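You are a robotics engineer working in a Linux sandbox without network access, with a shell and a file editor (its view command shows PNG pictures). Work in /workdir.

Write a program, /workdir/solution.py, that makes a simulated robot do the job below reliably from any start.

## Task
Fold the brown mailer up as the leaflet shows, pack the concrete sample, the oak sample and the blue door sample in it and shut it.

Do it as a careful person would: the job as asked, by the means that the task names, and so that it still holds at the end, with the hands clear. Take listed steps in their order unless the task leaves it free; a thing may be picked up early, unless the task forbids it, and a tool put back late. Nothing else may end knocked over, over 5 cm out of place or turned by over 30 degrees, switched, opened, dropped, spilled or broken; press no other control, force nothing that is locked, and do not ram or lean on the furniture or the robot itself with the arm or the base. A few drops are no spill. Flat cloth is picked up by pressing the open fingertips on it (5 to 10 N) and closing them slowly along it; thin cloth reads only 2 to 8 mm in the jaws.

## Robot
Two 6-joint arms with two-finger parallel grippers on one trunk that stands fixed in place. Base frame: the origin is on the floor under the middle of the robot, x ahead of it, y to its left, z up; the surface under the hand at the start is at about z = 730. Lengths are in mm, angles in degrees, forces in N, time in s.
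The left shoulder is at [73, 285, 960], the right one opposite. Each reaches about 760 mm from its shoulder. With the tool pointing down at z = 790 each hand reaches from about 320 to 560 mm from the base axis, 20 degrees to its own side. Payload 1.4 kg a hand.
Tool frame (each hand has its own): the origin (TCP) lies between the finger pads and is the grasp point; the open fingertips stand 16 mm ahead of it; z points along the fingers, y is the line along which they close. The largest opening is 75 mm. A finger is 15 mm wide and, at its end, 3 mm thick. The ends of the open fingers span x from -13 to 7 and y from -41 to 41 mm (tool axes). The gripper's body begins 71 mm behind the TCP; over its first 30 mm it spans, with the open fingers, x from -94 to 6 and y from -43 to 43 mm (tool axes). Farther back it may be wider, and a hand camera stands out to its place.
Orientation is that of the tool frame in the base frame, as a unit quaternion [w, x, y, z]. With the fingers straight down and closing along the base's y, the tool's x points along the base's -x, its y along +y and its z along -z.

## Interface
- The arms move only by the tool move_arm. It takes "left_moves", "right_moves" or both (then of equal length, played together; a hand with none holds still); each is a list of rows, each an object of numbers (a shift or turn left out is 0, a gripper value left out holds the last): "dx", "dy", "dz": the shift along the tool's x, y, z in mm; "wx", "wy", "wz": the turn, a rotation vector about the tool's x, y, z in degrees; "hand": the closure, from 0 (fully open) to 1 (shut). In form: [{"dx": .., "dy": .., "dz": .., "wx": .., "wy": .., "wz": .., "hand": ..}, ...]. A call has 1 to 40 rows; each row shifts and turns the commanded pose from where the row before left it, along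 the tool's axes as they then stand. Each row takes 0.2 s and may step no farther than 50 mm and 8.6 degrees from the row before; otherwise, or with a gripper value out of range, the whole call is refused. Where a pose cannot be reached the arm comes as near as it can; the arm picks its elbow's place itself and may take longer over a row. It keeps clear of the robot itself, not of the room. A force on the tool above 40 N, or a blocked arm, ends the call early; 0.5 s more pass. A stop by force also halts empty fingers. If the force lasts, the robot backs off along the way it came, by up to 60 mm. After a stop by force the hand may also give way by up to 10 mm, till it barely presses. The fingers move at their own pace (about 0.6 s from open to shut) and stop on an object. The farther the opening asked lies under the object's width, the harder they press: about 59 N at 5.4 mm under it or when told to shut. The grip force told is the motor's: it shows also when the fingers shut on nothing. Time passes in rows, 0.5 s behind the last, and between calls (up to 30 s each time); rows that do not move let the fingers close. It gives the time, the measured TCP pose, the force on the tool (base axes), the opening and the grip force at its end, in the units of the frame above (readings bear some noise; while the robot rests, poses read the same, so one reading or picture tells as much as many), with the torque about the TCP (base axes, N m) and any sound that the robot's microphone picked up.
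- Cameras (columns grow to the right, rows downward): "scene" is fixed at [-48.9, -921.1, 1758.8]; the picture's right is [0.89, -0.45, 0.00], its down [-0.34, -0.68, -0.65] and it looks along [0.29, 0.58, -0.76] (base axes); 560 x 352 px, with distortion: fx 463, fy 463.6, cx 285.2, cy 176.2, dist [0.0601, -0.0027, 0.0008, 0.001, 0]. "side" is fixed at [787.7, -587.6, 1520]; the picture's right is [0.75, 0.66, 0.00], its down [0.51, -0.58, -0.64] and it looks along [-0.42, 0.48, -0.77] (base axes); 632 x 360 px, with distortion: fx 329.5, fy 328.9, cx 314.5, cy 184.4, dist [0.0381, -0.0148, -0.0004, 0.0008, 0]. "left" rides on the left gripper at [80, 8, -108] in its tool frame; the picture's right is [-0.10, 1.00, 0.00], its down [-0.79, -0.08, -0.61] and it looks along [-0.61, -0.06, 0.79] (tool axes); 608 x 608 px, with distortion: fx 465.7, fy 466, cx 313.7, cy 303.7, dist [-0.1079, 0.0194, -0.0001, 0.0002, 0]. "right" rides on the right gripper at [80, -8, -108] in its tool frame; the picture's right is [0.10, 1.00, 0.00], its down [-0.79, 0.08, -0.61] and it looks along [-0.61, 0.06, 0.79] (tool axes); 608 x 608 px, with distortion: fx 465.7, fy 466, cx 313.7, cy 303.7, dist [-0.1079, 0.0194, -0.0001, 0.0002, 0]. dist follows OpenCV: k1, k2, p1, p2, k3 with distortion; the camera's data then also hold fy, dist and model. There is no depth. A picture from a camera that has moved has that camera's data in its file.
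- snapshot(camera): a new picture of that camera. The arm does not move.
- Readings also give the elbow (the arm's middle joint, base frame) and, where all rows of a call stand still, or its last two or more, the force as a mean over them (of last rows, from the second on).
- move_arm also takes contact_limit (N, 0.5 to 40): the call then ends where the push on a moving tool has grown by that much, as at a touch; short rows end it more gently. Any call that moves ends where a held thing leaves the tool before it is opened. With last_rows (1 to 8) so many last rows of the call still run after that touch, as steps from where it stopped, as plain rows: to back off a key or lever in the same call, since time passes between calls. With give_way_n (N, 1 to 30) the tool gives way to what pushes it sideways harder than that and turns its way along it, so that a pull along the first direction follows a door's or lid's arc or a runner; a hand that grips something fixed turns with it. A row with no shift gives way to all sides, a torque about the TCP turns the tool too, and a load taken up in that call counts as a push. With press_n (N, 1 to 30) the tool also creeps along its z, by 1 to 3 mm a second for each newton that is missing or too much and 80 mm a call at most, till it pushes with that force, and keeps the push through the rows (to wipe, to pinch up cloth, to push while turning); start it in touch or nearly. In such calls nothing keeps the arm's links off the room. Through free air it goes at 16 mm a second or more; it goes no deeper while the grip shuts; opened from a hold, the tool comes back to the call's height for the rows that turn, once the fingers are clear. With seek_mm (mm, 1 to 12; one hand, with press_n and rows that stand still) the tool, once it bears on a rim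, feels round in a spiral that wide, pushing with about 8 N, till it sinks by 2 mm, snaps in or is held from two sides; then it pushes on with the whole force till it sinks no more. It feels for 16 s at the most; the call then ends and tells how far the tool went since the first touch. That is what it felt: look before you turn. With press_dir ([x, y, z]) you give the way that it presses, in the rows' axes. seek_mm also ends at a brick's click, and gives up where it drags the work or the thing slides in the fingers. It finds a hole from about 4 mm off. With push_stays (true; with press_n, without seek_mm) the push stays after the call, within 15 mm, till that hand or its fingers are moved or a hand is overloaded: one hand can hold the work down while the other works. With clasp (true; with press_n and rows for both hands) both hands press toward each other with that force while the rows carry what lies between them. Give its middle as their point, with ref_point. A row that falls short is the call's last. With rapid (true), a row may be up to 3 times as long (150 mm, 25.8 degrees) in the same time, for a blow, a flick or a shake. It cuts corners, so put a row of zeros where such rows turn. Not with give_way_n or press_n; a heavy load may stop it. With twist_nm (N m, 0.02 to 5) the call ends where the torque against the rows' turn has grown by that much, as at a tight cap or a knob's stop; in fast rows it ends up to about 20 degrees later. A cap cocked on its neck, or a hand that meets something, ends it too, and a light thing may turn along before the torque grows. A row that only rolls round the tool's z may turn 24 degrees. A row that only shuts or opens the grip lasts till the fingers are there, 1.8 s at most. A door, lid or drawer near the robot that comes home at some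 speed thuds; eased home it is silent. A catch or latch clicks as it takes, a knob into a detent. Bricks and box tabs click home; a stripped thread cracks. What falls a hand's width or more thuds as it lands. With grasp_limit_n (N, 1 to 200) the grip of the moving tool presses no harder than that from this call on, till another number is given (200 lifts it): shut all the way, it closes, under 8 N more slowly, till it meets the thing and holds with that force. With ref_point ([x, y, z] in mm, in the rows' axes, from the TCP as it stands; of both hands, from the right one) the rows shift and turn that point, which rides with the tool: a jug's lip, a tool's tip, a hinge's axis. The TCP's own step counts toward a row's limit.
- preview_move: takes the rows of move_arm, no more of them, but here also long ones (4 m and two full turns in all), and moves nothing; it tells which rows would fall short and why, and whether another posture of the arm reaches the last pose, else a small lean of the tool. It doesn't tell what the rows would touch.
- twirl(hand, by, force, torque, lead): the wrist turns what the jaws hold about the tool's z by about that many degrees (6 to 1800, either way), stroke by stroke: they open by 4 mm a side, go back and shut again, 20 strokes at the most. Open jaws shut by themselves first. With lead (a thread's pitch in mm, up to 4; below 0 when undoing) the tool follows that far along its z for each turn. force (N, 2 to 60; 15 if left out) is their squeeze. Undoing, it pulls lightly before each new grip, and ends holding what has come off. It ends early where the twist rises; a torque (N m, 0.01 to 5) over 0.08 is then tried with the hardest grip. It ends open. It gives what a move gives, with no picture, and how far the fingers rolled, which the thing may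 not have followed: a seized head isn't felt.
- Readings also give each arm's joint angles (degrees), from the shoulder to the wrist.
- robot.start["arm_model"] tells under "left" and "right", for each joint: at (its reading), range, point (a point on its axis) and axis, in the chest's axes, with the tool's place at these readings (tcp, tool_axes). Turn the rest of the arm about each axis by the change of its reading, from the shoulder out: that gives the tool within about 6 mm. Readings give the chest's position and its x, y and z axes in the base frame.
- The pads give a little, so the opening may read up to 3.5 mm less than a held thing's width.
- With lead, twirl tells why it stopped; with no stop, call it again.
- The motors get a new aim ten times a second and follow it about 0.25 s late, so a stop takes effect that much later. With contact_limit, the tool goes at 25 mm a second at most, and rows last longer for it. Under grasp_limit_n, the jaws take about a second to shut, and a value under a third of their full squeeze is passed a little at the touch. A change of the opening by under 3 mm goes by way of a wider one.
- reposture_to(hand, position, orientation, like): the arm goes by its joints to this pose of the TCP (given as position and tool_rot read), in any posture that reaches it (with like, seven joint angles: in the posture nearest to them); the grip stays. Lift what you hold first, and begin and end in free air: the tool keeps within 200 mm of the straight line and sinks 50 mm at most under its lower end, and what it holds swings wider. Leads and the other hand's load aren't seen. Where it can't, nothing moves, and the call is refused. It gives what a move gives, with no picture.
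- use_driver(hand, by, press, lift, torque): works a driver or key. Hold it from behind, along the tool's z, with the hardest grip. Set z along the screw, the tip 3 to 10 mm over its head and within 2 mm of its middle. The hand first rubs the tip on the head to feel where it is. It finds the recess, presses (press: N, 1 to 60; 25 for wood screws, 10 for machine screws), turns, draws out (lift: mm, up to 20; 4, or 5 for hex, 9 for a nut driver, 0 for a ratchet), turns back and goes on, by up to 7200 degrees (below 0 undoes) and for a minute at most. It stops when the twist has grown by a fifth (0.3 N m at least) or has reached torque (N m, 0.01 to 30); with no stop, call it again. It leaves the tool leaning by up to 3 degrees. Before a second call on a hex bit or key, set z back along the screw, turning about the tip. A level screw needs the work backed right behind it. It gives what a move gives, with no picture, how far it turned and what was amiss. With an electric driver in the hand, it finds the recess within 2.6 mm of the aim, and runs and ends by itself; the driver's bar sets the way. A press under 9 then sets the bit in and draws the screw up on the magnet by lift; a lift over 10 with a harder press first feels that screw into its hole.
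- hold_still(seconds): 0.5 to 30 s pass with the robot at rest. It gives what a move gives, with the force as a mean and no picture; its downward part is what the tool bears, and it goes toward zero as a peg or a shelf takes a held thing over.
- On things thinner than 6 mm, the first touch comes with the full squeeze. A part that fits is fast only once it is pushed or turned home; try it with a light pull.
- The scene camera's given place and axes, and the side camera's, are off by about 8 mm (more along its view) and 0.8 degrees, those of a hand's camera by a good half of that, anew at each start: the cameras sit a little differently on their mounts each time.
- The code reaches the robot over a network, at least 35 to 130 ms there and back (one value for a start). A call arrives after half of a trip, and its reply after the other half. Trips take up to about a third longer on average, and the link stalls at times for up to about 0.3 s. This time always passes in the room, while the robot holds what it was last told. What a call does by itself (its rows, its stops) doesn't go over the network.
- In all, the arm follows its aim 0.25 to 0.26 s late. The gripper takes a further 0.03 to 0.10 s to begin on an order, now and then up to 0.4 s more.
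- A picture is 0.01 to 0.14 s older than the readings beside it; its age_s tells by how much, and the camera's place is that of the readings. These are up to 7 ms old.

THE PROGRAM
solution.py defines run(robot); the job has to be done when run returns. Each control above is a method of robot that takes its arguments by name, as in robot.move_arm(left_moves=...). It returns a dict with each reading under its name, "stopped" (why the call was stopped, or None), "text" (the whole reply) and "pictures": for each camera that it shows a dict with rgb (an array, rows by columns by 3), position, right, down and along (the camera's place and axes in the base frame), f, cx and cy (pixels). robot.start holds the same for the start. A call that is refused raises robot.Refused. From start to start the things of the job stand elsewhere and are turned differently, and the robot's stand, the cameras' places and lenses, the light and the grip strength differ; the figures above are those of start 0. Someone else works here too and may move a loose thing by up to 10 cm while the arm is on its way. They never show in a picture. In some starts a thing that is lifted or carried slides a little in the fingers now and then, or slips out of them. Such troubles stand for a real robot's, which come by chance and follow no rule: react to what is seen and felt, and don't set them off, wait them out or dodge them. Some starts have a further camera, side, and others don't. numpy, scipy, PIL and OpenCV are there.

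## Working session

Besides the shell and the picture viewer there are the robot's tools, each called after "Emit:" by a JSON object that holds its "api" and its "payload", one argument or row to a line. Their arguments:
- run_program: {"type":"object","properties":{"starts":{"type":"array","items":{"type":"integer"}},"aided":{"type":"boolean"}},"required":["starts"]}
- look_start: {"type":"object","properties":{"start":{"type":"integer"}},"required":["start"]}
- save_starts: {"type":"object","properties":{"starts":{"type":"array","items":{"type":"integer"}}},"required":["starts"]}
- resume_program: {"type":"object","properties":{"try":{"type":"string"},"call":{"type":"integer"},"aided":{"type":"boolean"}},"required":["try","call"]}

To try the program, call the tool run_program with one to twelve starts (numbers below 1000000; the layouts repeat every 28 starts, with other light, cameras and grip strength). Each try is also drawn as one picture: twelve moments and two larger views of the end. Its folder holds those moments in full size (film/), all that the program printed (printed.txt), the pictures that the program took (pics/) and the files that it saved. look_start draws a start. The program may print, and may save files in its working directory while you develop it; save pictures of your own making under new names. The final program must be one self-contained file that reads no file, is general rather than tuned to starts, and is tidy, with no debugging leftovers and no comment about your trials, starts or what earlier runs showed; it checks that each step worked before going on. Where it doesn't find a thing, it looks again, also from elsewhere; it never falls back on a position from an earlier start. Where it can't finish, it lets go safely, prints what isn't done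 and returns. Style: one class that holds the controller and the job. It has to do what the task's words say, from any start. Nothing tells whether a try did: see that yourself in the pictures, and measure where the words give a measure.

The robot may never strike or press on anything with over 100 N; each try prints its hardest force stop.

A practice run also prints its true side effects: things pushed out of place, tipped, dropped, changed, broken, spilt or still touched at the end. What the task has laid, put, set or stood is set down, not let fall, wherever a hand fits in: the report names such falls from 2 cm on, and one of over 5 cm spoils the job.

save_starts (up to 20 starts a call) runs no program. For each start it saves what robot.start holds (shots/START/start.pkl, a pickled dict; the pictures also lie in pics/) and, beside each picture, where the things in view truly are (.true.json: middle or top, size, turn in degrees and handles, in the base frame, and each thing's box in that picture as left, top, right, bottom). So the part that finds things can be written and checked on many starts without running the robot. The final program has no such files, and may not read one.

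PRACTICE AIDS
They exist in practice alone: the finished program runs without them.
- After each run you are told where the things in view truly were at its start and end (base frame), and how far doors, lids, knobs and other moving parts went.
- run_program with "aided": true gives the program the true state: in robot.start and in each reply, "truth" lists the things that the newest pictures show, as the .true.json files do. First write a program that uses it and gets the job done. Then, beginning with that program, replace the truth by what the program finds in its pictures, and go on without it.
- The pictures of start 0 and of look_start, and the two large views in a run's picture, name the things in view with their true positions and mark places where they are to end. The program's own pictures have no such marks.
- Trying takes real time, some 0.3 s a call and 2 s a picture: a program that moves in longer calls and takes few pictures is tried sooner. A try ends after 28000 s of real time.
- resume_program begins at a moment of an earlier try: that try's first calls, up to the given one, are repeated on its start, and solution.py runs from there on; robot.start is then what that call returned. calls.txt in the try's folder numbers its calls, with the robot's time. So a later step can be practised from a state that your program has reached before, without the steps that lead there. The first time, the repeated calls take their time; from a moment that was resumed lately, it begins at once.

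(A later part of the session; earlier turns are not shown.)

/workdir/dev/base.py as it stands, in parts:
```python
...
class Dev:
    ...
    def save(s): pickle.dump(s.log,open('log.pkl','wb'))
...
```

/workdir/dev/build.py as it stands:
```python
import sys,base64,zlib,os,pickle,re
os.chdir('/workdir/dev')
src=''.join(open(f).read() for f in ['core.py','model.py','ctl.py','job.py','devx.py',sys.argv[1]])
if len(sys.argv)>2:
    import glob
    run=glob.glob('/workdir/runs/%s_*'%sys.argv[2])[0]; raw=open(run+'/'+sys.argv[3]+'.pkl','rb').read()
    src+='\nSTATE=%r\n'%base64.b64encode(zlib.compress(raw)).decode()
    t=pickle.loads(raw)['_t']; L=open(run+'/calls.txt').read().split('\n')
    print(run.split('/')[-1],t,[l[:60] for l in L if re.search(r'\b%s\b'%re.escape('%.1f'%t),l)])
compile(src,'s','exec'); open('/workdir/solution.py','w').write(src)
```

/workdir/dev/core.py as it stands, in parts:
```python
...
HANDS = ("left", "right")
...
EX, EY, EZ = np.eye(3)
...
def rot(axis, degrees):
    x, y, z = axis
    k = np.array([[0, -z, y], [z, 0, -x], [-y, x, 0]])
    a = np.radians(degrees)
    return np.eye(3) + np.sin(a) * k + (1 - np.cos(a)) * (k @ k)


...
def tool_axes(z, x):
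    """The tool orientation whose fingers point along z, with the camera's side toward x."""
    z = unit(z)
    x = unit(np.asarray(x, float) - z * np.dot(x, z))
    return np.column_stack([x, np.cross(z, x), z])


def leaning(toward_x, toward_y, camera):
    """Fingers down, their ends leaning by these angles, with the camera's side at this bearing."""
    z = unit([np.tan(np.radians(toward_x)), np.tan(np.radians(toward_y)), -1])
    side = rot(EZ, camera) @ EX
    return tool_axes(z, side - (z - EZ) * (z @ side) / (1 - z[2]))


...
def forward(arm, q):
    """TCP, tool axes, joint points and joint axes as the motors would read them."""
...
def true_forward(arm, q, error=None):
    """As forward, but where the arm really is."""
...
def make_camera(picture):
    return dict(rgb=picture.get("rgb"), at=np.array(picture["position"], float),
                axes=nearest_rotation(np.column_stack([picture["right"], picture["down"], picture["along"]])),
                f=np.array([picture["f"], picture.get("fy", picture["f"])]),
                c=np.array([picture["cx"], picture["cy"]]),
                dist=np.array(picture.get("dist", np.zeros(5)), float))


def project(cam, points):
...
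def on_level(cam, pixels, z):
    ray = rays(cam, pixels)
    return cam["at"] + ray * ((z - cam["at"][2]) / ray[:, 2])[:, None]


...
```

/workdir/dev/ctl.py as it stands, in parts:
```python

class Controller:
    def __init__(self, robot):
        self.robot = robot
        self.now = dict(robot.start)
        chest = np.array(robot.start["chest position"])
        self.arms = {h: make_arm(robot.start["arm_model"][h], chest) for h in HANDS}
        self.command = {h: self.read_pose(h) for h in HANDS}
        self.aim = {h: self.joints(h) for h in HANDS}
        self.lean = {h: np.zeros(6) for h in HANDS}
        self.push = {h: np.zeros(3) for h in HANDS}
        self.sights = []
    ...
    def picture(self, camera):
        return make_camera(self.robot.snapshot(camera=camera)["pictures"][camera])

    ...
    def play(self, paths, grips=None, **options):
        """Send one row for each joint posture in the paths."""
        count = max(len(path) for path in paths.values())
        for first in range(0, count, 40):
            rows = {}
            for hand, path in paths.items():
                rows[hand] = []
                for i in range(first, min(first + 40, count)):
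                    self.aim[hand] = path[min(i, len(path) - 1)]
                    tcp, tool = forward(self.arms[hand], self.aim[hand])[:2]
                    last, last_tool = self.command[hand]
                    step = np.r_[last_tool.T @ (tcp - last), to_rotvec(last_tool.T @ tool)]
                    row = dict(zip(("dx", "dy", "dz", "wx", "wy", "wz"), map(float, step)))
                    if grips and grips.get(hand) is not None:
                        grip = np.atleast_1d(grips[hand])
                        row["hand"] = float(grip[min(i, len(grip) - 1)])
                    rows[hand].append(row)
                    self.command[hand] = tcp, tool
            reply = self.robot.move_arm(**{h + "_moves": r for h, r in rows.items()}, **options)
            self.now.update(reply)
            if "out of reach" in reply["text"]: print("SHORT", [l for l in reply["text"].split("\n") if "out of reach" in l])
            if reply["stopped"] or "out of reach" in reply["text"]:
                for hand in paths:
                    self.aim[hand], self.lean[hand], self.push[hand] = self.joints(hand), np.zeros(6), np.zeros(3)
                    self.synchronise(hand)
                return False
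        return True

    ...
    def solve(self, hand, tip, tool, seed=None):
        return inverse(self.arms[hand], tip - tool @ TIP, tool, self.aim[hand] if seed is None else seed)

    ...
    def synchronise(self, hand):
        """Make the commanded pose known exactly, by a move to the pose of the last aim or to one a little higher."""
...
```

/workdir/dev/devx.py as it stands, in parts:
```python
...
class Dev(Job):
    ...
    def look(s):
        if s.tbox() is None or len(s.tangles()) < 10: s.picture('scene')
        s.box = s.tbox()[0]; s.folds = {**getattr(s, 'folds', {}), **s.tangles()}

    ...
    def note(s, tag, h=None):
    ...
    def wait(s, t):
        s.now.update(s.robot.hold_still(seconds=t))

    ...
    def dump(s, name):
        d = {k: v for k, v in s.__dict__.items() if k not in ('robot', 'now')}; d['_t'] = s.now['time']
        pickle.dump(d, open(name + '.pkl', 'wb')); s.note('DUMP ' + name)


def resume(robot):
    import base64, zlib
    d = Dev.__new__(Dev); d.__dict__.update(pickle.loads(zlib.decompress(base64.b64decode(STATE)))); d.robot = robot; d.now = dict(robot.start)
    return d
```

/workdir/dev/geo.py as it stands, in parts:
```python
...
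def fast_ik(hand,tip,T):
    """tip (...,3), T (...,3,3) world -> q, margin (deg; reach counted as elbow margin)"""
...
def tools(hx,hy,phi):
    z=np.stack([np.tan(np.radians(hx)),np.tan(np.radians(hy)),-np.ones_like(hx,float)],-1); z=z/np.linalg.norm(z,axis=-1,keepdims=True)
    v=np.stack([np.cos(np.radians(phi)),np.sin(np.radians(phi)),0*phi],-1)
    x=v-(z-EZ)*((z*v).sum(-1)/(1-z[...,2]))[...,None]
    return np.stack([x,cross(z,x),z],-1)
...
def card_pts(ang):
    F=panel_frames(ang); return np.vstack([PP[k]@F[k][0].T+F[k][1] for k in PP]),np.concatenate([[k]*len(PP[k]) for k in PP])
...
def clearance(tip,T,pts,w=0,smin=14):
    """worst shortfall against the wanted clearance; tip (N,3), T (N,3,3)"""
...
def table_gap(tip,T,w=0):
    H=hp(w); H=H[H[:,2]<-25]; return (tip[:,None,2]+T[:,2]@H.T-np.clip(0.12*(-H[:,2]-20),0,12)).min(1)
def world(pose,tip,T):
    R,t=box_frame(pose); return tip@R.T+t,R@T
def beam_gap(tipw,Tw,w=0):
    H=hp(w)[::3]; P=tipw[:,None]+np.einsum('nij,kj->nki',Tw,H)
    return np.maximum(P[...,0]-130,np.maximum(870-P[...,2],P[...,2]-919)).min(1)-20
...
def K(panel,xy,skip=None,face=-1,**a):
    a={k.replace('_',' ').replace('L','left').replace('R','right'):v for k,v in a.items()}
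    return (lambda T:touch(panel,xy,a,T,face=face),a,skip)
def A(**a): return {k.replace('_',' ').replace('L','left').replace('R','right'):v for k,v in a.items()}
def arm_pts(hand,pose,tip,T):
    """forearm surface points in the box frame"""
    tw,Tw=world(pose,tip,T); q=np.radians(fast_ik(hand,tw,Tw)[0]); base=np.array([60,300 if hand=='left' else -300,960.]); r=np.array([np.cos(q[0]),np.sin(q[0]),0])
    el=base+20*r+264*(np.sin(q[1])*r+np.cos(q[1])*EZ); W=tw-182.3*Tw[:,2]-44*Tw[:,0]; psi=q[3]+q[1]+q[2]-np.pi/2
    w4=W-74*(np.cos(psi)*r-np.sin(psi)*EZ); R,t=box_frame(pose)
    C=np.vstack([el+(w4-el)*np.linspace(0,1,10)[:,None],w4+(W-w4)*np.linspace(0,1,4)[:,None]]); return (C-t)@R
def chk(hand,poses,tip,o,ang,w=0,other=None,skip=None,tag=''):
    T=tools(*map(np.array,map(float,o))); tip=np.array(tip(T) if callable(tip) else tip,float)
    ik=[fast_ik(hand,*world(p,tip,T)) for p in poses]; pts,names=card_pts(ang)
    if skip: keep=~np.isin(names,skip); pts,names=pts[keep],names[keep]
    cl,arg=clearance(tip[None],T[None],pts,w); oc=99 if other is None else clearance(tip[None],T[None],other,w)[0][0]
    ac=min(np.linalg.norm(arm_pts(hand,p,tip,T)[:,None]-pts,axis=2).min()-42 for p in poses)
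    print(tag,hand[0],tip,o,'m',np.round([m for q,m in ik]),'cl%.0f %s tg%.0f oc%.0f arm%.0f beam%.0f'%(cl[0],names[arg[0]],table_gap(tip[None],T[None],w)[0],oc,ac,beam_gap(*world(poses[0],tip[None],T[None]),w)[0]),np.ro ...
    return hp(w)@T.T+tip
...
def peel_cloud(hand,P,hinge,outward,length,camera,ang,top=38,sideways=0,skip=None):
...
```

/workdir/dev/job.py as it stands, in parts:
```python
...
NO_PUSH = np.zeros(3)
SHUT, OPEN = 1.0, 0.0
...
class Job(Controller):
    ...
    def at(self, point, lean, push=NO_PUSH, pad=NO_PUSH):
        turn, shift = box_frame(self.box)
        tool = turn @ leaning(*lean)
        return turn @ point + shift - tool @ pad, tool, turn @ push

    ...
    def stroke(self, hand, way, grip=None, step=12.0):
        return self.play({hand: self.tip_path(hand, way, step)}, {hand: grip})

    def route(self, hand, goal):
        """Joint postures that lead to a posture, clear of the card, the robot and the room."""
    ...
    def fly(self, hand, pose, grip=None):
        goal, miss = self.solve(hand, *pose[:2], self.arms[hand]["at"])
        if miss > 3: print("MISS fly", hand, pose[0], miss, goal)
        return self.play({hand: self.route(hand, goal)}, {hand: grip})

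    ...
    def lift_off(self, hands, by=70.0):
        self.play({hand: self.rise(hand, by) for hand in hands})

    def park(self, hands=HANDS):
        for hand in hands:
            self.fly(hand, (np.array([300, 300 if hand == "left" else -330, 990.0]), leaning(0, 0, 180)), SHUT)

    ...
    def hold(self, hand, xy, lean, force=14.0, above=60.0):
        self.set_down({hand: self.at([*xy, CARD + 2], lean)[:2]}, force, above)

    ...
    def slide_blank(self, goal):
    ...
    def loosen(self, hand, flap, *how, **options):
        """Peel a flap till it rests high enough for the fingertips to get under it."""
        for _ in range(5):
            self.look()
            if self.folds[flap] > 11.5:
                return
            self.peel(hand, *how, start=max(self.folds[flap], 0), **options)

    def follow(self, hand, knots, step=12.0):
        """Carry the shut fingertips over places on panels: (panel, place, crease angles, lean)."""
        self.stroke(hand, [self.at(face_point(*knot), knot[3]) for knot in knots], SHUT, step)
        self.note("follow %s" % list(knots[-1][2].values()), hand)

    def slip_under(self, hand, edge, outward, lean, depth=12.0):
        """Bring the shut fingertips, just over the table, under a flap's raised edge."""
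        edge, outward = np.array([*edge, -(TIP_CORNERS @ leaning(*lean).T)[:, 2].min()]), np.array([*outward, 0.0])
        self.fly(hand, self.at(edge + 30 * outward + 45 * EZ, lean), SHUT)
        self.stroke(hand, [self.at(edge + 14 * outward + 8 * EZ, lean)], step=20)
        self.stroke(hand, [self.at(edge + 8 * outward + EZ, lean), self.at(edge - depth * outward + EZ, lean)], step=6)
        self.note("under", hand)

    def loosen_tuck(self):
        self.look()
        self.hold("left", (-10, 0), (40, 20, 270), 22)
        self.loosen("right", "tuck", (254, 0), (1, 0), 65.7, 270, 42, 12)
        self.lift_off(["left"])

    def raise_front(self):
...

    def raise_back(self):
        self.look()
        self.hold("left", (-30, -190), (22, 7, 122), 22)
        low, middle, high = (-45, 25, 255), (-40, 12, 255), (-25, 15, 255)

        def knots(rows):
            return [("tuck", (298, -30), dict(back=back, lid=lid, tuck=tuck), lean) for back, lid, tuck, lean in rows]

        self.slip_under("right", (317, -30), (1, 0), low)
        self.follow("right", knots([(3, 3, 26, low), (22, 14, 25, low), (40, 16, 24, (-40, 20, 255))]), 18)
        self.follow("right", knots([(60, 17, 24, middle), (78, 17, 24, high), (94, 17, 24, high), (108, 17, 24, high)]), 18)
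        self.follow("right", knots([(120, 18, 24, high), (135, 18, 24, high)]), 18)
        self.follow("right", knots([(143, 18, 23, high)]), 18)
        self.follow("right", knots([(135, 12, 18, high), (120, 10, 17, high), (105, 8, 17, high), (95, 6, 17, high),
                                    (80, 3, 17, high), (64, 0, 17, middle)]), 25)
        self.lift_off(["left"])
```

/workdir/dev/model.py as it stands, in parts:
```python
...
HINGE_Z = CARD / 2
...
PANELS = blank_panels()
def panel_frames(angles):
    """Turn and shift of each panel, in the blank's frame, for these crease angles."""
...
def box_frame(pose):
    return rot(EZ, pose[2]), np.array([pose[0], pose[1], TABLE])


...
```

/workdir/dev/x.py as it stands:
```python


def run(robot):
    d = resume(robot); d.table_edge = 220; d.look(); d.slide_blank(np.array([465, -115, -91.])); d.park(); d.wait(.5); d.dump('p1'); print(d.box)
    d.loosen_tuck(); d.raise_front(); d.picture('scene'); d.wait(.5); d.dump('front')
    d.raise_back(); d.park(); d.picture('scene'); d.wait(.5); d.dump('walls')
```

```bash
cd /workdir/dev; cat > c.py <<'E'
exec(open('geo.py').read())
for P in ([(400,-90,-115),(455,-90,-115)],):
  print('tuck'); h=chk('left',P,(-10,0,5),(40,20,270),{}); peel_cloud('right',P,(254,30),(1,0),65.7,270,{},top=42,skip=list(PANELS)[1:])
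  print('front'); h=chk('right',P,(30,-45,5),(-40,15,255),{}); peel_cloud('left',P,(-61.5,-45),(-1,0),72.8,270,{},top=40,sideways=-22,skip=list(PANELS)[1:])
  for a,l in ((30,48),(90,48),(125,42),(148,42)): chk('left',P,K('front',(-121,-45),front=a)[0],(l,5,270),A(front=a),other=h)
  print('back')
  st=[A(front=71,back=b,lid=17,tuck=24) for b in (100,110,120,130,140)]
  pts=np.vstack([p[~np.isin(nm,('floor','right inner','right outer','right top'))] for p,nm in map(card_pts,st)])
  for tip in [(x,y,3.) for x in (-30,-10) for y in (-190,-205,-220)]:
    hx,hy,ph=[a.ravel().astype(float) for a in np.meshgrid(np.arange(-10,56,5),np.arange(-30,41,5),np.arange(90,330,7.5),indexing='ij')]
    T=tools(hx,hy,ph); tp=np.array(tip)+np.zeros((len(T),3)); m=np.min([fast_ik('left',*world(p,tp,T))[1] for p in P],0); tg=table_gap(tp,T)
    i=np.nonzero((m>10)&(tg>2))[0]; bg=beam_gap(*world(P[0],tp[i],T[i])); i=i[bg>0]; bg=bg[bg>0]
    cl=clearance(tp[i],T[i],pts)[0]
    sc=np.minimum(cl*2,bg-10)
    for k in np.argsort(-sc)[:2]: print(tip,(int(hx[i[k]]),int(hy[i[k]]),int(ph[i[k]])),'m%.0f cl%.0f beam%.0f'%(m[i[k]],cl[k],bg[k]))
  for Y in (0,40):
   for b,l,t,o in [(0,0,17,(-45,-5,255)),(3,3,26,(-45,-5,255)),(22,14,25,(-45,-5,255)),(40,16,24,(-40,0,255)),(60,17,24,(-35,0,255)),(78,17,24,(-25,0,255)),(108,17,24,(-25,0,255)),(143,18,24,(-25,0,255))]:
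    chk('right',P,K('tuck',(298,Y),front=71,back=b,lid=l,tuck=t)[0],o,A(front=71,back=b,lid=l,tuck=t))
E
python c.py
```

```text
tuck
 l [-10.   0.   5.] (40, 20, 270) m [54. 38.] cl6 floor tg19 oc99 arm108 beam162 [-35.  57.  85.  11.  56. -18.]
 r [282.8  32.    8.5] (np.float64(-10.0), np.float64(0.0), np.float64(270.0)) m [46. 60.] cl180 floor tg27 oc99 arm272 beam58 [-21.  28. 129.  23. 100.   4.]
 r [265.9  32.   52.5] (np.float64(-10.0), np.float64(0.0), np.float64(270.0)) m [49. 51.] cl170 floor tg71 oc99 arm288 beam65 [-18.  20. 126.  32. 100.   7.]
front
 r [ 30. -45.   5.] (-40, 15, 255) m [24. 37.] cl7 floor tg21 oc99 arm100 beam52 [ 20.  33. 151. -42. 108.  66.]
 l [-97.4 -44.3   8.8] (np.float64(10.0), np.float64(22.0), np.float64(270.0)) m [70. 69.] cl8 floor tg24 oc99 arm160 beam130 [-36.  41. 105.  11.  85. -12.]
 l [-80.3 -44.3  55.6] (np.float64(10.0), np.float64(22.0), np.float64(270.0)) m [68. 62.] cl52 floor tg71 oc99 arm200 beam122 [-39.  36. 101.  20.  86. -15.]
 l [-116.2  -45.    25.7] (48, 5, 270) m [40. 13.] cl-2 front tg35 oc151 arm128 beam201 [-20.  61.  75.  45.  42.   6.]
 l [-64.8 -45.   61. ] (48, 5, 270) m [40. 23.] cl5 front tg70 oc100 arm137 beam179 [-26.  54.  79.  40.  42.  -4.]
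 l [-29.4 -45.   51.6] (42, 5, 270) m [47. 28.] cl7 front tg67 oc66 arm143 beam159 [-32.  53.  81.  35.  49. -11.]
 l [-12.3 -45.   35. ] (42, 5, 270) m [48. 29.] cl7 front tg50 oc44 arm143 beam151 [-34.  55.  81.  31.  50. -14.]
back
(-30, -190, 3.0) (45, 40, 300) m19 cl7 beam29
(-30, -190, 3.0) (45, 40, 292) m19 cl7 beam33
(-30, -205, 3.0) (45, 35, 292) m19 cl8 beam27
(-30, -205, 3.0) (45, 40, 292) m16 cl11 beam24
(-30, -220, 3.0) (50, 35, 285) m18 cl10 beam35
(-30, -220, 3.0) (50, 35, 292) m18 cl13 beam29
(-10, -190, 3.0) (55, 25, 135) m12 cl13 beam19
(-10, -190, 3.0) (50, 25, 142) m16 cl12 beam14
(-10, -205, 3.0) (45, 10, 172) m27 cl3 beam14
(-10, -205, 3.0) (40, 10, 180) m30 cl2 beam16
(-10, -220, 3.0) (40, 0, 180) m35 cl4 beam19
(-10, -220, 3.0) (45, 0, 180) m33 cl4 beam23
 r [297.7   0.    9.2] (-45, -5, 255) m [48. 46.] cl-7 tuck tg1 oc99 arm116 beam4 [-45.  44. 122.  36. 130. -13.]
 r [293.6   0.   36.3] (-45, -5, 255) m [47. 46.] cl-6 tuck tg28 oc99 arm115 beam6 [-44.  38. 124.  41. 130. -13.]
 r [252.   0. 135.] (-45, -5, 255) m [35. 36.] cl2 tuck tg127 oc99 arm120 beam35 [-36.  18. 125.  53. 133.  -2.]
 r [196.8   0.  190. ] (-40, 0, 255) m [37. 39.] cl4 tuck tg196 oc99 arm126 beam73 [-23.   1. 125.  51. 130.  18.]
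 r [120.7   0.  225.2] (-35, 0, 255) m [38. 37.] cl7 tuck tg240 oc99 arm131 beam115 [ -4.  -1. 117.  50. 122.  40.]
 r [ 48.3   0.  232.3] (-25, 0, 255) m [34. 30.] cl8 tuck tg254 oc99 arm134 beam132 [ 12.   8. 102.  54. 110.  55.]
 r [-66.4   0.  193.1] (-25, 0, 255) m [42. 34.] cl7 tuck tg214 oc99 arm142 beam169 [ 25.  26.  88.  46. 106.  68.]
 r [-153.9    0.    83.5] (-25, 0, 255) m [44. 23.] cl5 tuck tg105 oc99 arm123 beam206 [ 32.  48.  77.  33. 103.  74.]
 r [297.7  40.    9.2] (-45, -5, 255) m [47. 45.] cl-7 tuck tg1 oc99 arm119 beam41 [-43.  48. 112.  41. 131. -11.]
 r [293.6  40.   36.3] (-45, -5, 255) m [44. 42.] cl-6 tuck tg28 oc99 arm118 beam42 [-42.  43. 113.  44. 131. -10.]
 r [252.  40. 135.] (-45, -5, 255) m [33. 33.] cl3 tuck tg127 oc99 arm122 beam60 [-35.  25. 114.  55. 133.  -0.]
 r [196.8  40.  190. ] (-40, 0, 255) m [35. 36.] cl5 tuck tg196 oc99 arm127 beam92 [-23.  10. 116.  53. 130.  18.]
 r [120.7  40.  225.2] (-35, 0, 255) m [36. 34.] cl7 tuck tg240 oc99 arm132 beam128 [ -7.   8. 108.  52. 123.  37.]
 r [ 48.3  40.  232.3] (-25, 0, 255) m [31. 25.] cl7 tuck tg254 oc99 arm134 beam159 [  8.  16.  93.  57. 111.  51.]
 r [-66.4  40.  193.1] (-25, 0, 255) m [37. 25.] cl7 tuck tg214 oc99 arm142 beam205 [ 21.  32.  78.  51. 107.  64.]
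 r [-153.9   40.    83.5] (-25, 0, 255) m [42.  3.] cl6 tuck tg105 oc99 arm123 beam242 [ 28.  54.  66.  39. 105.  71.]
```

```bash
cd /workdir/dev; cat > c.py <<'E'
exec(open('geo.py').read())
ang=A(front=71,back=75,lid=15,tuck=17)
for P in ((400,-90,-115),(455,-90,-115),(420,-90,-90),(400,-100,-65),(390,-110,-40),(390,-120,-15)):
  print(P)
  for hand in HANDS:
    best=[]
    for Y in (-40,0,40):
      for hy in range(-30,31,10):
        for hx in (5,19):
         for cam in (90,270):
          T=leaning(hx,hy,cam); tip=np.array([-76,Y,42.]); tw,Tw=world(P,tip,T); q,m=fast_ik(hand,tw,Tw)
          if m<5: continue
          pts,names=card_pts(ang); keep=names!='front'
          ac=np.linalg.norm(arm_pts(hand,P,tip,T)[:,None]-pts,axis=2).min()-42; cl=clearance(tip[None],T[None],pts[keep],40 if 0 else 0)[0][0]
          best.append((round(min(m,ac,2*cl,beam_gap(tw[None],Tw[None])[0])),Y,hx,hy,cam,round(m),round(ac),round(cl),round(q[5])))
    print(' ',hand,sorted(best)[::-1][:3])
E
python c.py
```

```text
(400, -90, -115)
  left [(70, -40, 19, 20, 270, 70, 115, 36, -13), (65, -40, 5, 20, 270, 65, 113, 36, -16), (63, 0, 19, 20, 270, 63, 115, 37, -12)]
  right [(44, -40, 5, 30, 270, 44, 76, 26, 72), (38, 0, 5, 30, 270, 45, 63, 19, 67), (38, -40, 5, 20, 270, 38, 70, 36, 69)]
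(455, -90, -115)
  left [(61, -40, 19, 20, 270, 61, 115, 36, -9), (58, -40, 5, 20, 270, 58, 113, 36, -12), (56, -40, 19, 30, 270, 75, 109, 28, -11)]
  right [(40, -40, 5, 30, 270, 40, 70, 26, 67), (38, 0, 5, 30, 270, 38, 51, 19, 62), (31, -40, 5, 20, 270, 31, 58, 36, 64)]
(420, -90, -90)
  left [(74, 0, 19, 20, 270, 74, 115, 37, -37), (69, 40, 19, 20, 270, 69, 115, 37, -35), (66, -40, 19, 20, 270, 66, 115, 36, -41)]
  right [(53, -40, 5, 20, 270, 53, 95, 36, 44), (52, -40, 5, 30, 270, 63, 98, 26, 44), (50, 0, 5, 20, 270, 50, 84, 37, 40)]
(400, -100, -65)
  left [(55, 40, 19, 10, 270, 55, 115, 28, -63), (54, 40, 19, 20, 270, 54, 115, 37, -64), (51, 40, 5, 20, 270, 51, 113, 37, -67)]
  right [(66, 0, 5, 20, 270, 66, 107, 37, 17), (61, 40, 5, 20, 270, 61, 108, 37, 16), (56, 0, 19, 20, 270, 56, 115, 37, 22)]
(390, -110, -40)
  left [(51, -40, 19, -10, 90, 51, 115, 28, 67), (49, -40, 19, -20, 90, 49, 115, 37, 69), (46, 0, 19, 0, 90, 48, 111, 23, 70)]
  right [(64, 40, 19, 20, 270, 64, 115, 37, -3), (64, 40, 5, 20, 270, 64, 112, 37, -6), (61, 0, 19, 10, 270, 61, 115, 38, -1)]
(390, -120, -15)
  left [(65, 40, 19, -10, 90, 68, 115, 38, 46), (65, 40, 19, -20, 90, 65, 115, 36, 48), (64, 0, 19, -20, 90, 73, 115, 37, 44)]
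  right [(59, 40, 5, 10, 270, 62, 113, 30, -30), (55, -40, 19, -10, 270, 55, 101, 35, -25), (54, 40, 19, 10, 270, 54, 115, 28, -26)]
```

```bash
cd /workdir/dev; cat p3.py p2.py p1.py; grep -n "front\|back\|lid" ../runs/029_start17/printed.txt | tail -30 | cut -c1-200
```

```text
from geo import *
import sys
B=dict(back=80,lid=18,tuck=17,front=80)
P=[eval(sys.argv[1])]
for hand,s,wall,sx in (('right',-1,'back',1),('left',1,'back',1),('right',-1,'front',-1),('left',1,'front',-1)):
    print(hand,wall); n=hand[0].upper()+'_'+wall+'_ear'
    plan(hand,P,[K(hand+' '+wall+' ear',(sx*(61.5+h),s*(100+r)),**{n:e},**B) for e,h,r in ((0,16,48),(25,16,48),(55,16,46),(90,16,44),(125,16,44),(150,16,44),(172,16,44))],smooth=0.08)
from geo import *
P=[(425,-125,-91),(475,-125,-90),(405,-125,-90)]
B=dict(back=80,lid=18,tuck=17)
st=[A(front=f,**B) for f in (0,60,90,120,140)]+[A(back=86,lid=22,tuck=20)]
for xy in ((25,-135),(15,-150),(10,-165),(25,-165)):
    print(xy); static('right',P,(*xy,4),st,n=3,skip=('floor','right outer','right top','right inner'))
from geo import *
def K(panel,xy,skip=None,**a):
    a={k.replace('_',' '):v for k,v in a.items()}
    return (lambda T:touch(panel,xy,a,T),a,skip)
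if __name__=='__main__':
  P=[(400,-170,-90),(440,-170,-90),(370,-170,-90)]
  H=holder(np.array([-95,0,3.]),(25.,15.,270.))
  print(fast_ik('left',*world(P[0],np.array([-95,0,3.]),tools(np.array(25.),np.array(15.),np.array(270.)))))
  plan('right',P,[(lambda T:np.array([318,0,3.5]),{'tuck':12},['tuck']),K('tuck',(312,0),['tuck'],tuck=35),K('tuck',(305,0),['tuck'],tuck=30,lid=15,back=20),K('tuck',(285,0),tuck=15,lid=25,back=48),K('lid',(240,0),tuck=10,lid=25,back=62),K('lid',(200,0),tuck=10,lid=18,back=75),K('lid',(160,0),tuck=10,lid=10,back=88),K('back',(122,0),back=110,lid=5),K('back',(122,0),back=140),K('back',(122,0),back=175)],smooth=0.2)
1:slide [ 427. -129.  -90.] 6 6 [-120.  -60.    5.] [200.  20.   5.] 132.0
15:arc t191 l(-81 -38 26) e(4 -1 -9) F(-8 5 4) front=33 
16:off t195 l(-112 -34 68) e(-0 3 -1) F(2 2 -1) front=13 
19:follow [50] t202 l(-110 -42 34) e(-7 3 -10) F(-2 -2 -4) front=39 
20:follow [90] t204 l(-72 -43 55) e(-7 2 -6) F(-2 3 -0) front=79 
21:follow [148] t206 l(-20 -44 35) e(-7 1 0) F(-9 0 7) front=140 Rfe=-9 Lfe=-9 
22:follow [60] t208 l(-95 -43 49) e(-0 2 -2) F(1 1 -1) front=71 Rfe=0 Lfe=0 
23:DUMP front t212 front=71 
28:follow [40, 16, 24] t229 r(198 -30 190) e(1 0 -0) F(-0 -2 -1) box(-64 8 -2) tilt28 front=70 
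29:follow [108, 17, 24] t234 r(-61 -31 194) e(4 -1 -0) F(4 -3 1) box(-318 32 -7) tilt27 tuck=18 front=0 lid=3 back=2 
30:follow [135, 18, 24] t236 r(-134 -30 114) e(6 0 1) F(4 -2 2) box(-354 27 -3) tilt0 tuck=32 lid=41 back=7 front=75 
31:follow [143, 18, 23] t237 r(-150 -31 87) e(4 -1 2) F(4 -4 3) box(-355 27 -2) tilt0 tuck=29 lid=51 back=3 
32:follow [64, 0, 17] t241 r(160 -30 219) e(2 -0 1) F(-2 -4 -1) box(-349 27 -2) tilt0 tuck=16 lid=17 back=0 front=0 
34:DUMP walls t251 box(-349 27 -2) tilt0 front=70 
```

```bash
cd /workdir/dev; python - <<'E'
s=open('job.py').read()
s=s.replace('self.loosen("right", "tuck", (254, 0), (1, 0), 65.7, 270, 42, 12)','self.loosen("right", "tuck", (254, 30), (1, 0), 65.7, 270, 42, 12)')
a=s.index('    def raise_back(self):')
s=s[:a]+'''    def raise_back(self):
        self.look()
        self.hold("left", (-30, -205), (47, 37, 292), 22, 35)
        low, middle, high = (-45, 5, 265), (-38, 5, 260), (-25, 10, 255)

        def knots(rows):
            return [("tuck", (298, y), dict(back=back, lid=lid, tuck=tuck), lean) for back, lid, tuck, y, lean in rows]

        self.slip_under("right", (317, 35), (1, 0), low)
        self.follow("right", knots([(3, 3, 26, 35, low), (22, 14, 25, 35, low), (40, 16, 24, 35, middle)]), 18)
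        self.follow("right", knots([(60, 17, 24, 35, middle), (78, 17, 24, 35, high), (94, 17, 24, 35, high), (108, 17, 24, 35, high)]), 18)
        self.follow("right", knots([(120, 18, 24, 35, high), (135, 18, 24, 35, high)]), 18)
        self.follow("right", knots([(143, 18, 23, 35, high)]), 18)
        self.follow("right", knots([(135, 12, 18, 35, high), (120, 10, 17, 35, high), (105, 8, 17, 35, high), (95, 6, 17, 35, high),
                                    (80, 3, 17, 35, high), (64, 0, 17, 35, middle)]), 25)
        self.lift_off(["left"], 35)

    def carry(self, goal):
        """Draw the box to a pose by its front wall."""
        self.look()
        turn, shift = panel_frames(dict(front=max(self.folds["front"], 76)))["front"]
        tool = tool_axes(turn @ rot(EZ, 22) @ EX, -EY)
        tip = turn @ [-104, -28, HINGE_Z] + shift

        def pose(box, back=0.0, up=0.0):
            turn, shift = box_frame(box)
            return turn @ (tip - back * tool[:, 2]) + shift + up * EZ, turn @ tool, NO_PUSH

        self.fly("right", pose(self.box, 75), 0.35)
        self.stroke("right", [pose(self.box)], step=20)
        self.stroke("right", [pose(self.box)], SHUT)
        self.note("pinched", "right")
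        self.stroke("right", [pose(self.box + (goal - self.box) * u, up=1.5) for u in np.linspace(0, 1, 12)], step=15)
        self.box = goal
        self.stroke("right", [pose(goal)] * 2)
        self.stroke("right", [pose(goal)], 0.35)
        self.note("carried", "right")
        self.lift_off(["right"])
'''
open('job.py','w').write(s)
s=open('ctl.py').read()
s=s.replace("                    self.synchronise(hand)\n                return False","                    self.synchronise(hand)\n                raise Setback(reply[\"stopped\"] or \"a pose was out of reach\")")
s=s.replace("\n\nclass Controller:","\n\nclass Setback(Exception):\n    pass\n\n\nclass Controller:",1)
open('ctl.py','w').write(s)
open('x.py','w').write('''

def run(robot):
    d = resume(robot); d.table_edge = 220; d.look(); d.slide_blank(np.array([450, -90, -115.])); d.park(); d.wait(.5); d.dump('p1'); print(d.box)
    d.loosen_tuck(); d.raise_front(); d.picture('scene'); d.wait(.5); d.dump('front')
    d.raise_back(); d.park(); d.picture('scene'); d.wait(.5); d.dump('walls')
    d.carry(np.array([390, -120, -15.])); d.park(); d.picture('scene'); d.wait(.5); d.dump('p2')
''')
E
python build.py x.py 029 p1
```

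```text
029_start17 153.4 ['80 153.4 s hold_still']
```

Emit:
{"api": "resume_program", "payload": {
  "try": "029_start17",
  "call": 80,
  "aided": true
}}

```text
start 17: the program crashed; ended at 291 s after 66 calls; force stops 0; side effects: none; picture: runs/030_start17/film.png
truly, at the start (base frame, mm): brown mailer middle [497.0, -192.0, 731.0], turned 170.0 degrees; concrete sample middle [383.0, 34.0, 738.0], turned -111.0 degrees; brown mailer inside top [496.0, -196.0, 733.0], turned 170.0 degrees; oak sample middle [540.0, 173.0, 738.0], turned -31.0 degrees; blue door sample middle [514.0, 70.0, 738.0], turned 167.0 degrees; soap pump middle [390.0, 425.0, 778.0], turned -90.0 degrees; swivel spout middle [509.0, 387.0, 842.0], turned 50.0 degrees; soap pump flange middle [320.0, 425.0, 760.0], turned -90.0 degrees; spout bush middle [300.0, 325.0, 747.0], turned -90.0 degrees; spout trim ring middle [370.0, 325.0, 736.0], turned -90.0 degrees; soap nozzle middle [461.0, 311.0, 742.0], turned 80.0 degrees; brown mailer right inner wall middle [281.0, -154.0, 731.0], turned to 0.0 degrees (shut 90.0, open 0.0); brown mailer right wall top middle [320.0, -161.0, 731.0], turned to 0.0 degrees (shut 90.0, open 0.0); brown mailer right outer wall middle [359.0, -168.0, 731.0], turned to 0.0 degrees (shut 90.0, open 0.0); brown mailer right front ear middle [388.0, -75.0, 731.0], turned to -0.0 degrees (shut 90.0, open 0.0); brown mailer right back ear middle [355.0, -265.0, 731.0], turned to 0.0 degrees (shut 90.0, open 0.0)
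truly, at the end (base frame, mm): brown mailer middle [443.0, -92.0, 731.0], turned 157.0 degrees; concrete sample middle [371.0, 193.0, 738.0], turned -98.0 degrees; brown mailer inside top [441.0, -96.0, 733.0], turned 157.0 degrees; oak sample middle [554.0, 219.0, 738.0], turned -45.0 degrees; blue door sample middle [476.0, 188.0, 738.0], turned 168.0 degrees; brown mailer back wall middle [404.0, -183.0, 732.0], turned to 0.0 degrees (shut 90.0, open 0.0); brown mailer right back ear middle [287.0, -131.0, 732.0], turned to 0.2 degrees (shut 90.0, open 0.0); brown mailer right front ear middle [355.0, 26.0, 764.0], turned to -0.9 degrees (shut 90.0, open 0.0); brown mailer right wall top middle [278.0, -21.0, 732.0], turned to -0.0 degrees (shut 90.0, open 0.0); brown mailer right inner wall middle [241.0, -6.0, 732.0], turned to -0.0 degrees (shut 90.0, open 0.0); brown mailer right outer wall middle [314.0, -37.0, 732.0], turned to 0.0 degrees (shut 90.0, open 0.0); brown mailer right lid wing middle [256.0, -224.0, 732.0], turned to 0.2 degrees (shut 90.0, open 0.0); brown mailer lid middle [366.0, -271.0, 732.0], turned to -0.0 degrees (shut 90.0, open 0.0); brown mailer front wall middle [472.0, -24.0, 766.0], turned to 69.9 degrees (shut 90.0, open 0.0); brown mailer left back ear middle [522.0, -232.0, 732.0], turned to 0.1 degrees (shut 90.0, open 0.0); brown mailer tuck flap middle [330.0, -355.0, 741.0], turned to 17.0 degrees (shut 90.0, open 0.0)
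truly, parts that move: brown mailer right inner wall turns from 90 (shut) to 0 (open) degrees: 0 at the start, 0 to 0 on the way, -0 at the end; brown mailer right wall top turns from 90 (shut) to 0 (open) degrees: 0 at the start, 0 to 0 on the way, -0 at the end; brown mailer right outer wall turns from 90 (shut) to 0 (open) degrees: 0 at the start, 0 to 0.1 on the way, 0 at the end; brown mailer right front ear turns from 90 (shut) to 0 (open) degrees: -0 at the start, -5.2 to 0.1 on the way, -0.9 at the end; brown mailer right back ear turns from 90 (shut) to 0 (open) degrees: 0 at the start, 0 to 0.2 on the way, 0.2 at the end; brown mailer right lid wing turns from 90 (shut) to 0 (open) degrees: 0.3 at the start, 0.2 to 0.3 on the way, 0.2 at the end; brown mailer lid turns from 90 (shut) to 0 (open) degrees: 0 at the start, 0 to 5.4 on the way, -0 at the end; brown mailer tuck flap turns from 90 (shut) to 0 (open) degrees: 0.3 at the start, 0.2 to 40.8 on the way, 17 at the end
. -100.    5.] [160. 100.   5.] 147.0731551204894
dragged t204 l(-134 -73 3) e(1 -7 -2) F(1 1 8) box(0 8 -3) tilt0  
dragged t204 r(171 101 4) e(-2 0 -1) F(-2 2 5) box(0 8 -3) tilt0  
route left 0 0
DUMP p1 t212  
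[ 443.  -91. -113.]
route left 0 0
in t226 r(278 34 5) e(-4 2 1) F(11 2 2)  
arc t228 r(271 34 30) e(2 2 -0) F(12 -1 3) tuck=27 lid=5 
off t232 r(299 33 66) e(1 1 1) F(-1 0 -1) tuck=10 lid=0 
in t236 r(278 34 6) e(-4 2 1) F(11 -2 2)  
arc t239 r(268 33 24) e(-3 1 -2) F(12 -0 4) tuck=41 
off t242 r(299 32 61) e(1 0 0) F(0 -0 -1) tuck=17 
route right 0 0
in t257 l(-90 -39 6) e(7 1 0) F(-14 -4 7) tuck=0 
arc t260 l(-79 -36 27) e(4 -0 -8) F(-15 -2 4) front=36 
off t264 l(-114 -34 67) e(-2 4 -2) F(1 4 -1) front=14 
route left 0 0
under t270 l(-124 -40 1) e(-4 5 -2) F(-5 2 4)  
follow [50] t272 l(-111 -42 35) e(-8 3 -9) F(-1 -2 -4) front=39 
follow [90] t273 l(-76 -41 51) e(-12 4 -10) F(-4 3 -1) front=74 
follow [148] t275 l(-23 -42 35) e(-11 3 -0) F(-8 -1 6) front=138 Rfe=-5 Lfe=-5 
follow [60] t278 l(-97 -41 50) e(-3 4 -1) F(0 -1 0) front=70 Rfe=0 Lfe=0 
DUMP front t282 front=70 
route left 14 9
SHORT ["left hand out of reach, approached as far as the arm can: row 34 (row 34: the arm would meet the robot's body; short by 12.0 mm and 2.0 degrees)"]
Traceback (most recent call last):
  File "solution.py", line 894, in run
    d.raise_back(); d.park(); d.picture('scene'); d.wait(.5); d.dump('walls')
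    ~~~~~~~~~~~~^^
  File "solution.py", line 758, in raise_back
    self.hold("left", (-30, -205), (47, 37, 292), 22, 35)
    ~~~~~~~~~^^^^^^^^^^^^^^^^^^^^^^^^^^^^^^^^^^^^^^^^^^^^
  File "solution.py", line 635, in hold
    self.set_down({hand: self.at([*xy, CARD + 2], lean)[:2]}, force, above)
    ~~~~~~~~~~~~~^^^^^^^^^^^^^^^^^^^^^^^^^^^^^^^^^^^^^^^^^^^^^^^^^^^^^^^^^^
  File "solution.py", line 629, in set_down
    self.fly(hand, (tip - above * tool[:, 2], tool), SHUT)
    ~~~~~~~~^^^^^^^^^^^^^^^^^^^^^^^^^^^^^^^^^^^^^^^^^^^^^^
  File "solution.py", line 606, in fly
    return self.play({hand: self.route(hand, goal)}, {hand: grip})
           ~~~~~~~~~^^^^^^^^^^^^^^^^^^^^^^^^^^^^^^^^^^^^^^^^^^^^^^
  File "solution.py", line 426, in play
    raise Setback(reply["stopped"] or "a pose was out of reach")
<run_path>.Setback: a pose was out of reach
```

```bash
cd /workdir/dev; cat > off.py <<'E'
import pickle,glob
exec(''.join(open('/workdir/dev/'+f).read() for f in ['core.py','model.py','ctl.py','job.py','devx.py']))
def load(run,name):
    d=Dev.__new__(Dev); d.__dict__.update(pickle.load(open(glob.glob('/workdir/runs/%s_*'%run)[0]+'/'+name+'.pkl','rb'))); return d
E
cat > c.py <<'E'
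from off import *
d=load('030','front'); d.box=np.array([443,-92,-113.]); d.folds['front']=70
tip,tool,_=d.at([-30,-205,5],(47,37,292)); goal,m=d.solve('left',tip-35*tool[:,2],tool,d.arms['left']['at']); P=d.route('left',goal); print(len(P))
for i,q in enumerate(P[-8:]):
    tcp,T,pts,_=forward(d.arms['left'],q); t2,T2,p2,_=true_forward(d.arms['left'],q)
    print(len(P)-7+i,q,'tcp',tcp,t2-tcp,'cam',tcp+T@[80,8,-108],'wrist',pts[3],pts[4],pts[2])
E
python c.py; tail -4 ../runs/030_start17/calls.txt | cut -c1-200
```

```text
route left 14 9
37
30 [ 46.   -3.5 143.  -26.   58.7  33.9] tcp [247.1 -48.4 961.9] [ 0.8  2.1 -2.9] cam [173.2  62.3 941.4] wrist [ 205.   149.9 1076.3] [ 263.    89.8 1083.1] [  62.7  297.3 1223.4]
31 [ 43.5   1.8 144.6 -29.3  57.8  34.9] tcp [257.5 -39.  929.4] [ 0.9  2.5 -2.5] cam [178.6  69.5 917.9] wrist [ 215.1  152.8 1053. ] [ 275.9   95.1 1054.5] [  80.5  280.6 1223.8]
32 [ 41.    7.1 146.3 -32.7  56.9  36. ] tcp [264.9 -27.2 897.8] [ 0.9  2.8 -2.1] cam [181.5  78.5 895.4] wrist [ 223.1  158.2 1029.9] [ 286.4  103.3 1026.2] [  99.7  265.5 1221.9]
33 [ 38.5  12.4 147.9 -36.1  56.   37. ] tcp [269.4 -13.3 867.6] [ 1.   3.  -1.7] cam [182.1  89.  874.2] wrist [ 228.9  165.7 1007.4] [294.1 113.8 998.5] [ 120.   252.3 1217.8]
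34 [ 36.   17.7 149.6 -39.4  55.1  38.1] tcp [270.7   2.  839. ] [ 1.   3.2 -1.3] cam [180.1 100.4 854.7] wrist [232.3 174.9 985.8] [299.1 126.4 971.7] [ 141.1  241.1 1211.4]
35 [ 33.5  23.  151.2 -42.8  54.3  39.1] tcp [268.8  18.3 812.4] [ 1.1  3.2 -0.8] cam [175.8 112.5 837. ] wrist [233.2 185.4 965.4] [301.2 140.4 946.1] [ 162.7  232.1 1203. ]
36 [ 31.   28.3 152.9 -46.2  53.4  40.1] tcp [264.   35.2 788. ] [ 1.1  3.3 -0.4] cam [169.2 124.7 821.4] wrist [231.7 196.9 946.3] [300.5 155.6 922. ] [ 184.4  225.3 1192.4]
37 [ 28.5  33.6 154.5 -49.5  52.5  41.2] tcp [256.3  52.1 766. ] [ 1.2  3.3 -0. ] cam [160.5 136.8 808.1] wrist [227.9 208.9 928.9] [297.  171.4 899.6] [ 205.9  220.8 1179.9]
143 280.5 s snapshot
144 281.6 s hold_still
145 289.6 s move_arm
146 290.5 s reposture_to
```

```bash
cd /workdir/dev; cat > c.py <<'E'
from off import *
from PIL import Image,ImageDraw
ims=[]
for s,c in ((17,'side'),(3,'side'),(11,'side'),(17,'scene')):
    st=pickle.load(open(f'../shots/{s}/start.pkl','rb'))
    if c not in st['pictures']: continue
    cam=make_camera(st['pictures'][c]); im=Image.fromarray(cam['rgb']).resize((cam['rgb'].shape[1]*3,cam['rgb'].shape[0]*3),Image.BICUBIC); dr=ImageDraw.Draw(im)
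    for z in (870,919):
        p=project(cam,[[130,-350,z],[130,350,z]])*3+1; dr.line([tuple(p[0]),tuple(p[1])],fill=(255,0,0))
    m=project(cam,[100,0,850])*3; ims.append(im.crop((int(m[0])-400,int(m[1])-300,int(m[0])+400,int(m[1])+300)))
W=Image.new('RGB',(1600,1200))
for i,m in enumerate(ims): W.paste(m,(i%2*800,i//2*600))
W.save('/tmp/m.png')
E
python c.py
```

```text
(no output)
```

View /tmp/m.png

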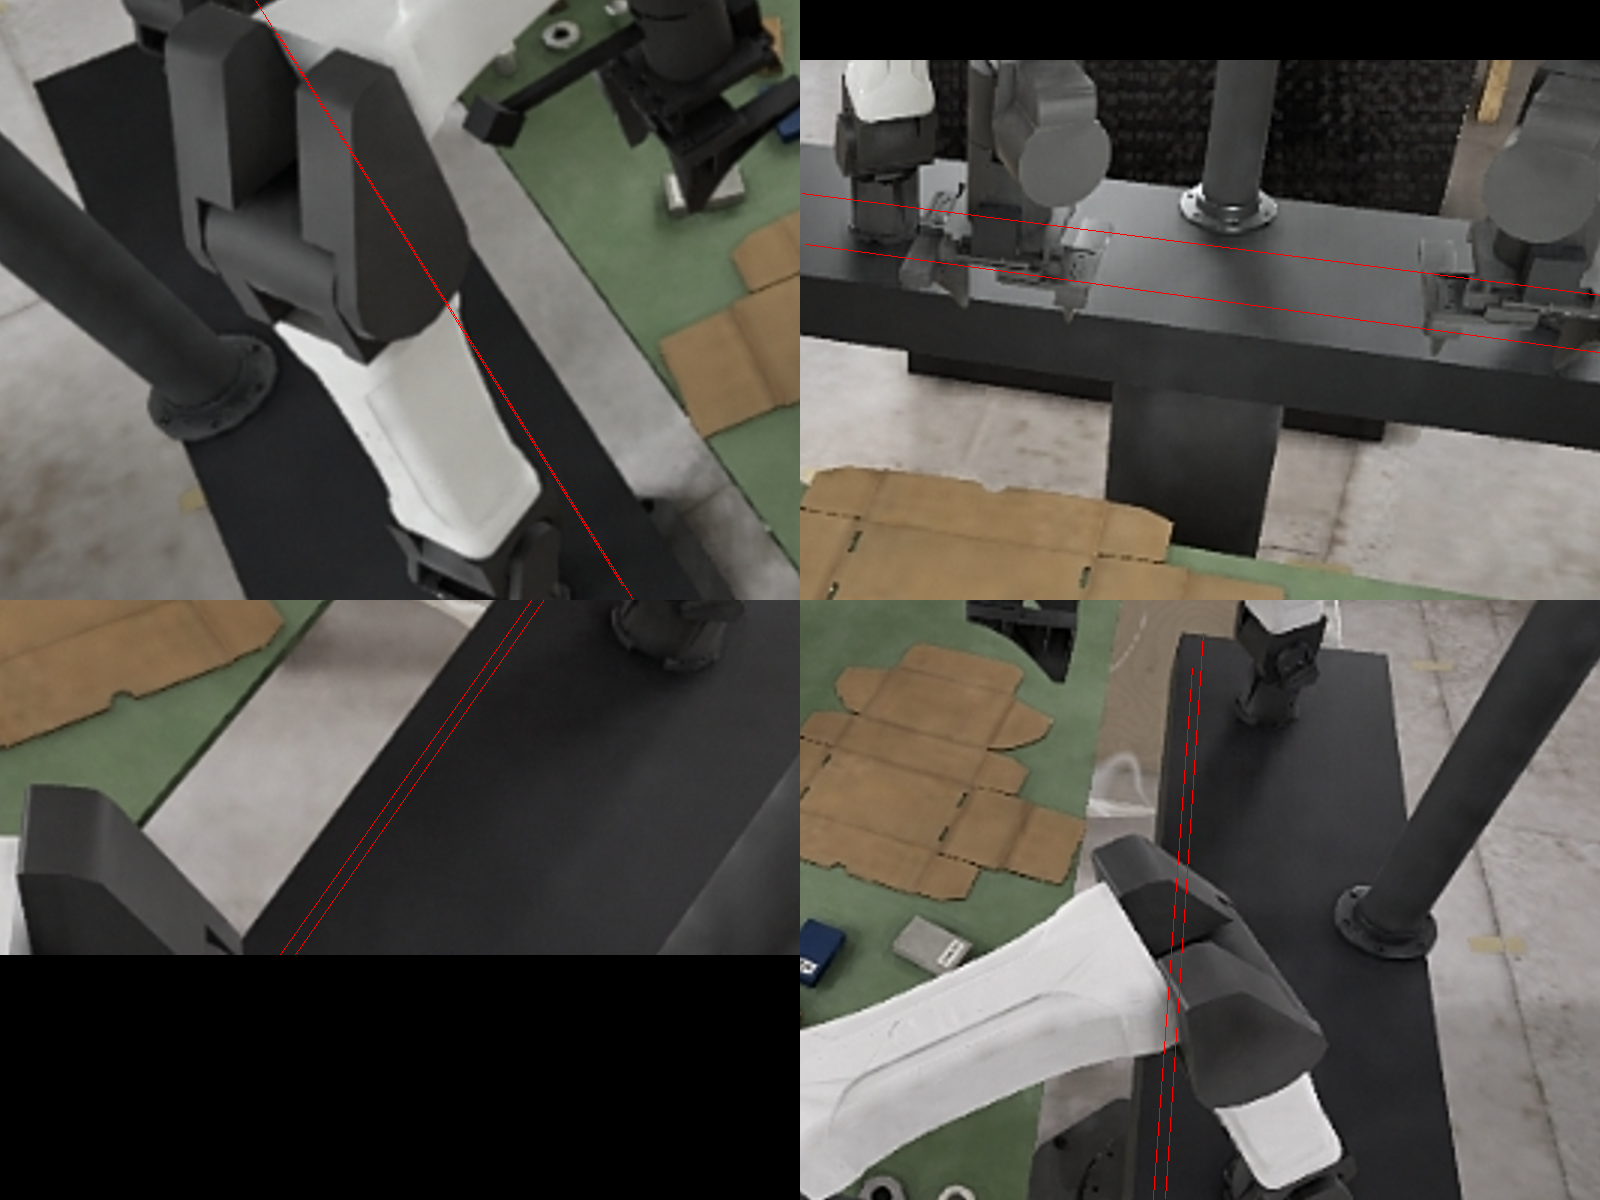

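```bash
cd /workdir/dev; cat > c.py <<'E'
from off import *
for s,c,pts in ((17,'side',[(500,290),(620,455)]),(3,'side',[(400,325),(400,388),(100,290),(100,352),(700,360),(700,432)]),(11,'side',[(300,165),(450,20)]),(17,'scene',[(360,250),(353,250),(383,36)])):
    st=pickle.load(open(f'../shots/{s}/start.pkl','rb')); cam=make_camera(st['pictures'][c]); m=project(cam,[100,0,850])*3
    for p in pts:
        px=(np.array(p)+[int(m[0])-400,int(m[1])-300]-1)/3
        print(s,c,cam['at'],p,[on_level(cam,[px],z)[0,:2].round() for z in (820,840,860,880,900)])
E
python c.py
```

```text
17 side [ 143.7 -646.  1594.8] (500, 290) [array([169., -14.]), array([168., -31.]), array([168., -47.]), array([167., -63.]), array([166., -80.])]
17 side [ 143.7 -646.  1594.8] (620, 455) [array([ 175., -215.]), array([ 174., -227.]), array([ 173., -238.]), array([ 173., -249.]), array([ 172., -260.])]
3 side [1211.1   79.2 1511.7] (400, 325) [array([89.,  1.]), array([121.,   3.]), array([154.,   5.]), array([186.,   8.]), array([219.,  10.])]
3 side [1211.1   79.2 1511.7] (400, 388) [array([186.,  15.]), array([216.,  17.]), array([245.,  19.]), array([275.,  20.]), array([305.,  22.])]
3 side [1211.1   79.2 1511.7] (100, 290) [array([ 102., -273.]), array([ 134., -263.]), array([ 166., -253.]), array([ 198., -243.]), array([ 230., -232.])]
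3 side [1211.1   79.2 1511.7] (100, 352) [array([ 200., -244.]), array([ 229., -234.]), array([ 258., -225.]), array([ 287., -216.]), array([ 317., -206.])]
3 side [1211.1   79.2 1511.7] (700, 360) [array([ 79., 255.]), array([112., 250.]), array([144., 245.]), array([177., 240.]), array([210., 235.])]
3 side [1211.1   79.2 1511.7] (700, 432) [array([186., 255.]), array([216., 250.]), array([245., 245.]), array([275., 240.]), array([304., 235.])]
11 side [  28.4  502.1 1675.1] (300, 165) [array([201., -64.]), array([197., -51.]), array([193., -37.]), array([189., -24.]), array([185., -11.])]
11 side [  28.4  502.1 1675.1] (450, 20) [array([ 180., -242.]), array([ 177., -224.]), array([ 173., -207.]), array([ 170., -190.]), array([ 166., -172.])]
17 scene [ 257.1  664.5 1595.1] (360, 250) [array([140., -90.]), array([143., -70.]), array([146., -51.]), array([149., -32.]), array([152., -12.])]
17 scene [ 257.1  664.5 1595.1] (353, 250) [array([147., -88.]), array([150., -69.]), array([153., -49.]), array([156., -30.]), array([159., -10.])]
17 scene [ 257.1  664.5 1595.1] (383, 36) [array([ 137., -487.]), array([ 140., -457.]), array([ 143., -427.]), array([ 146., -397.]), array([ 149., -368.])]
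```

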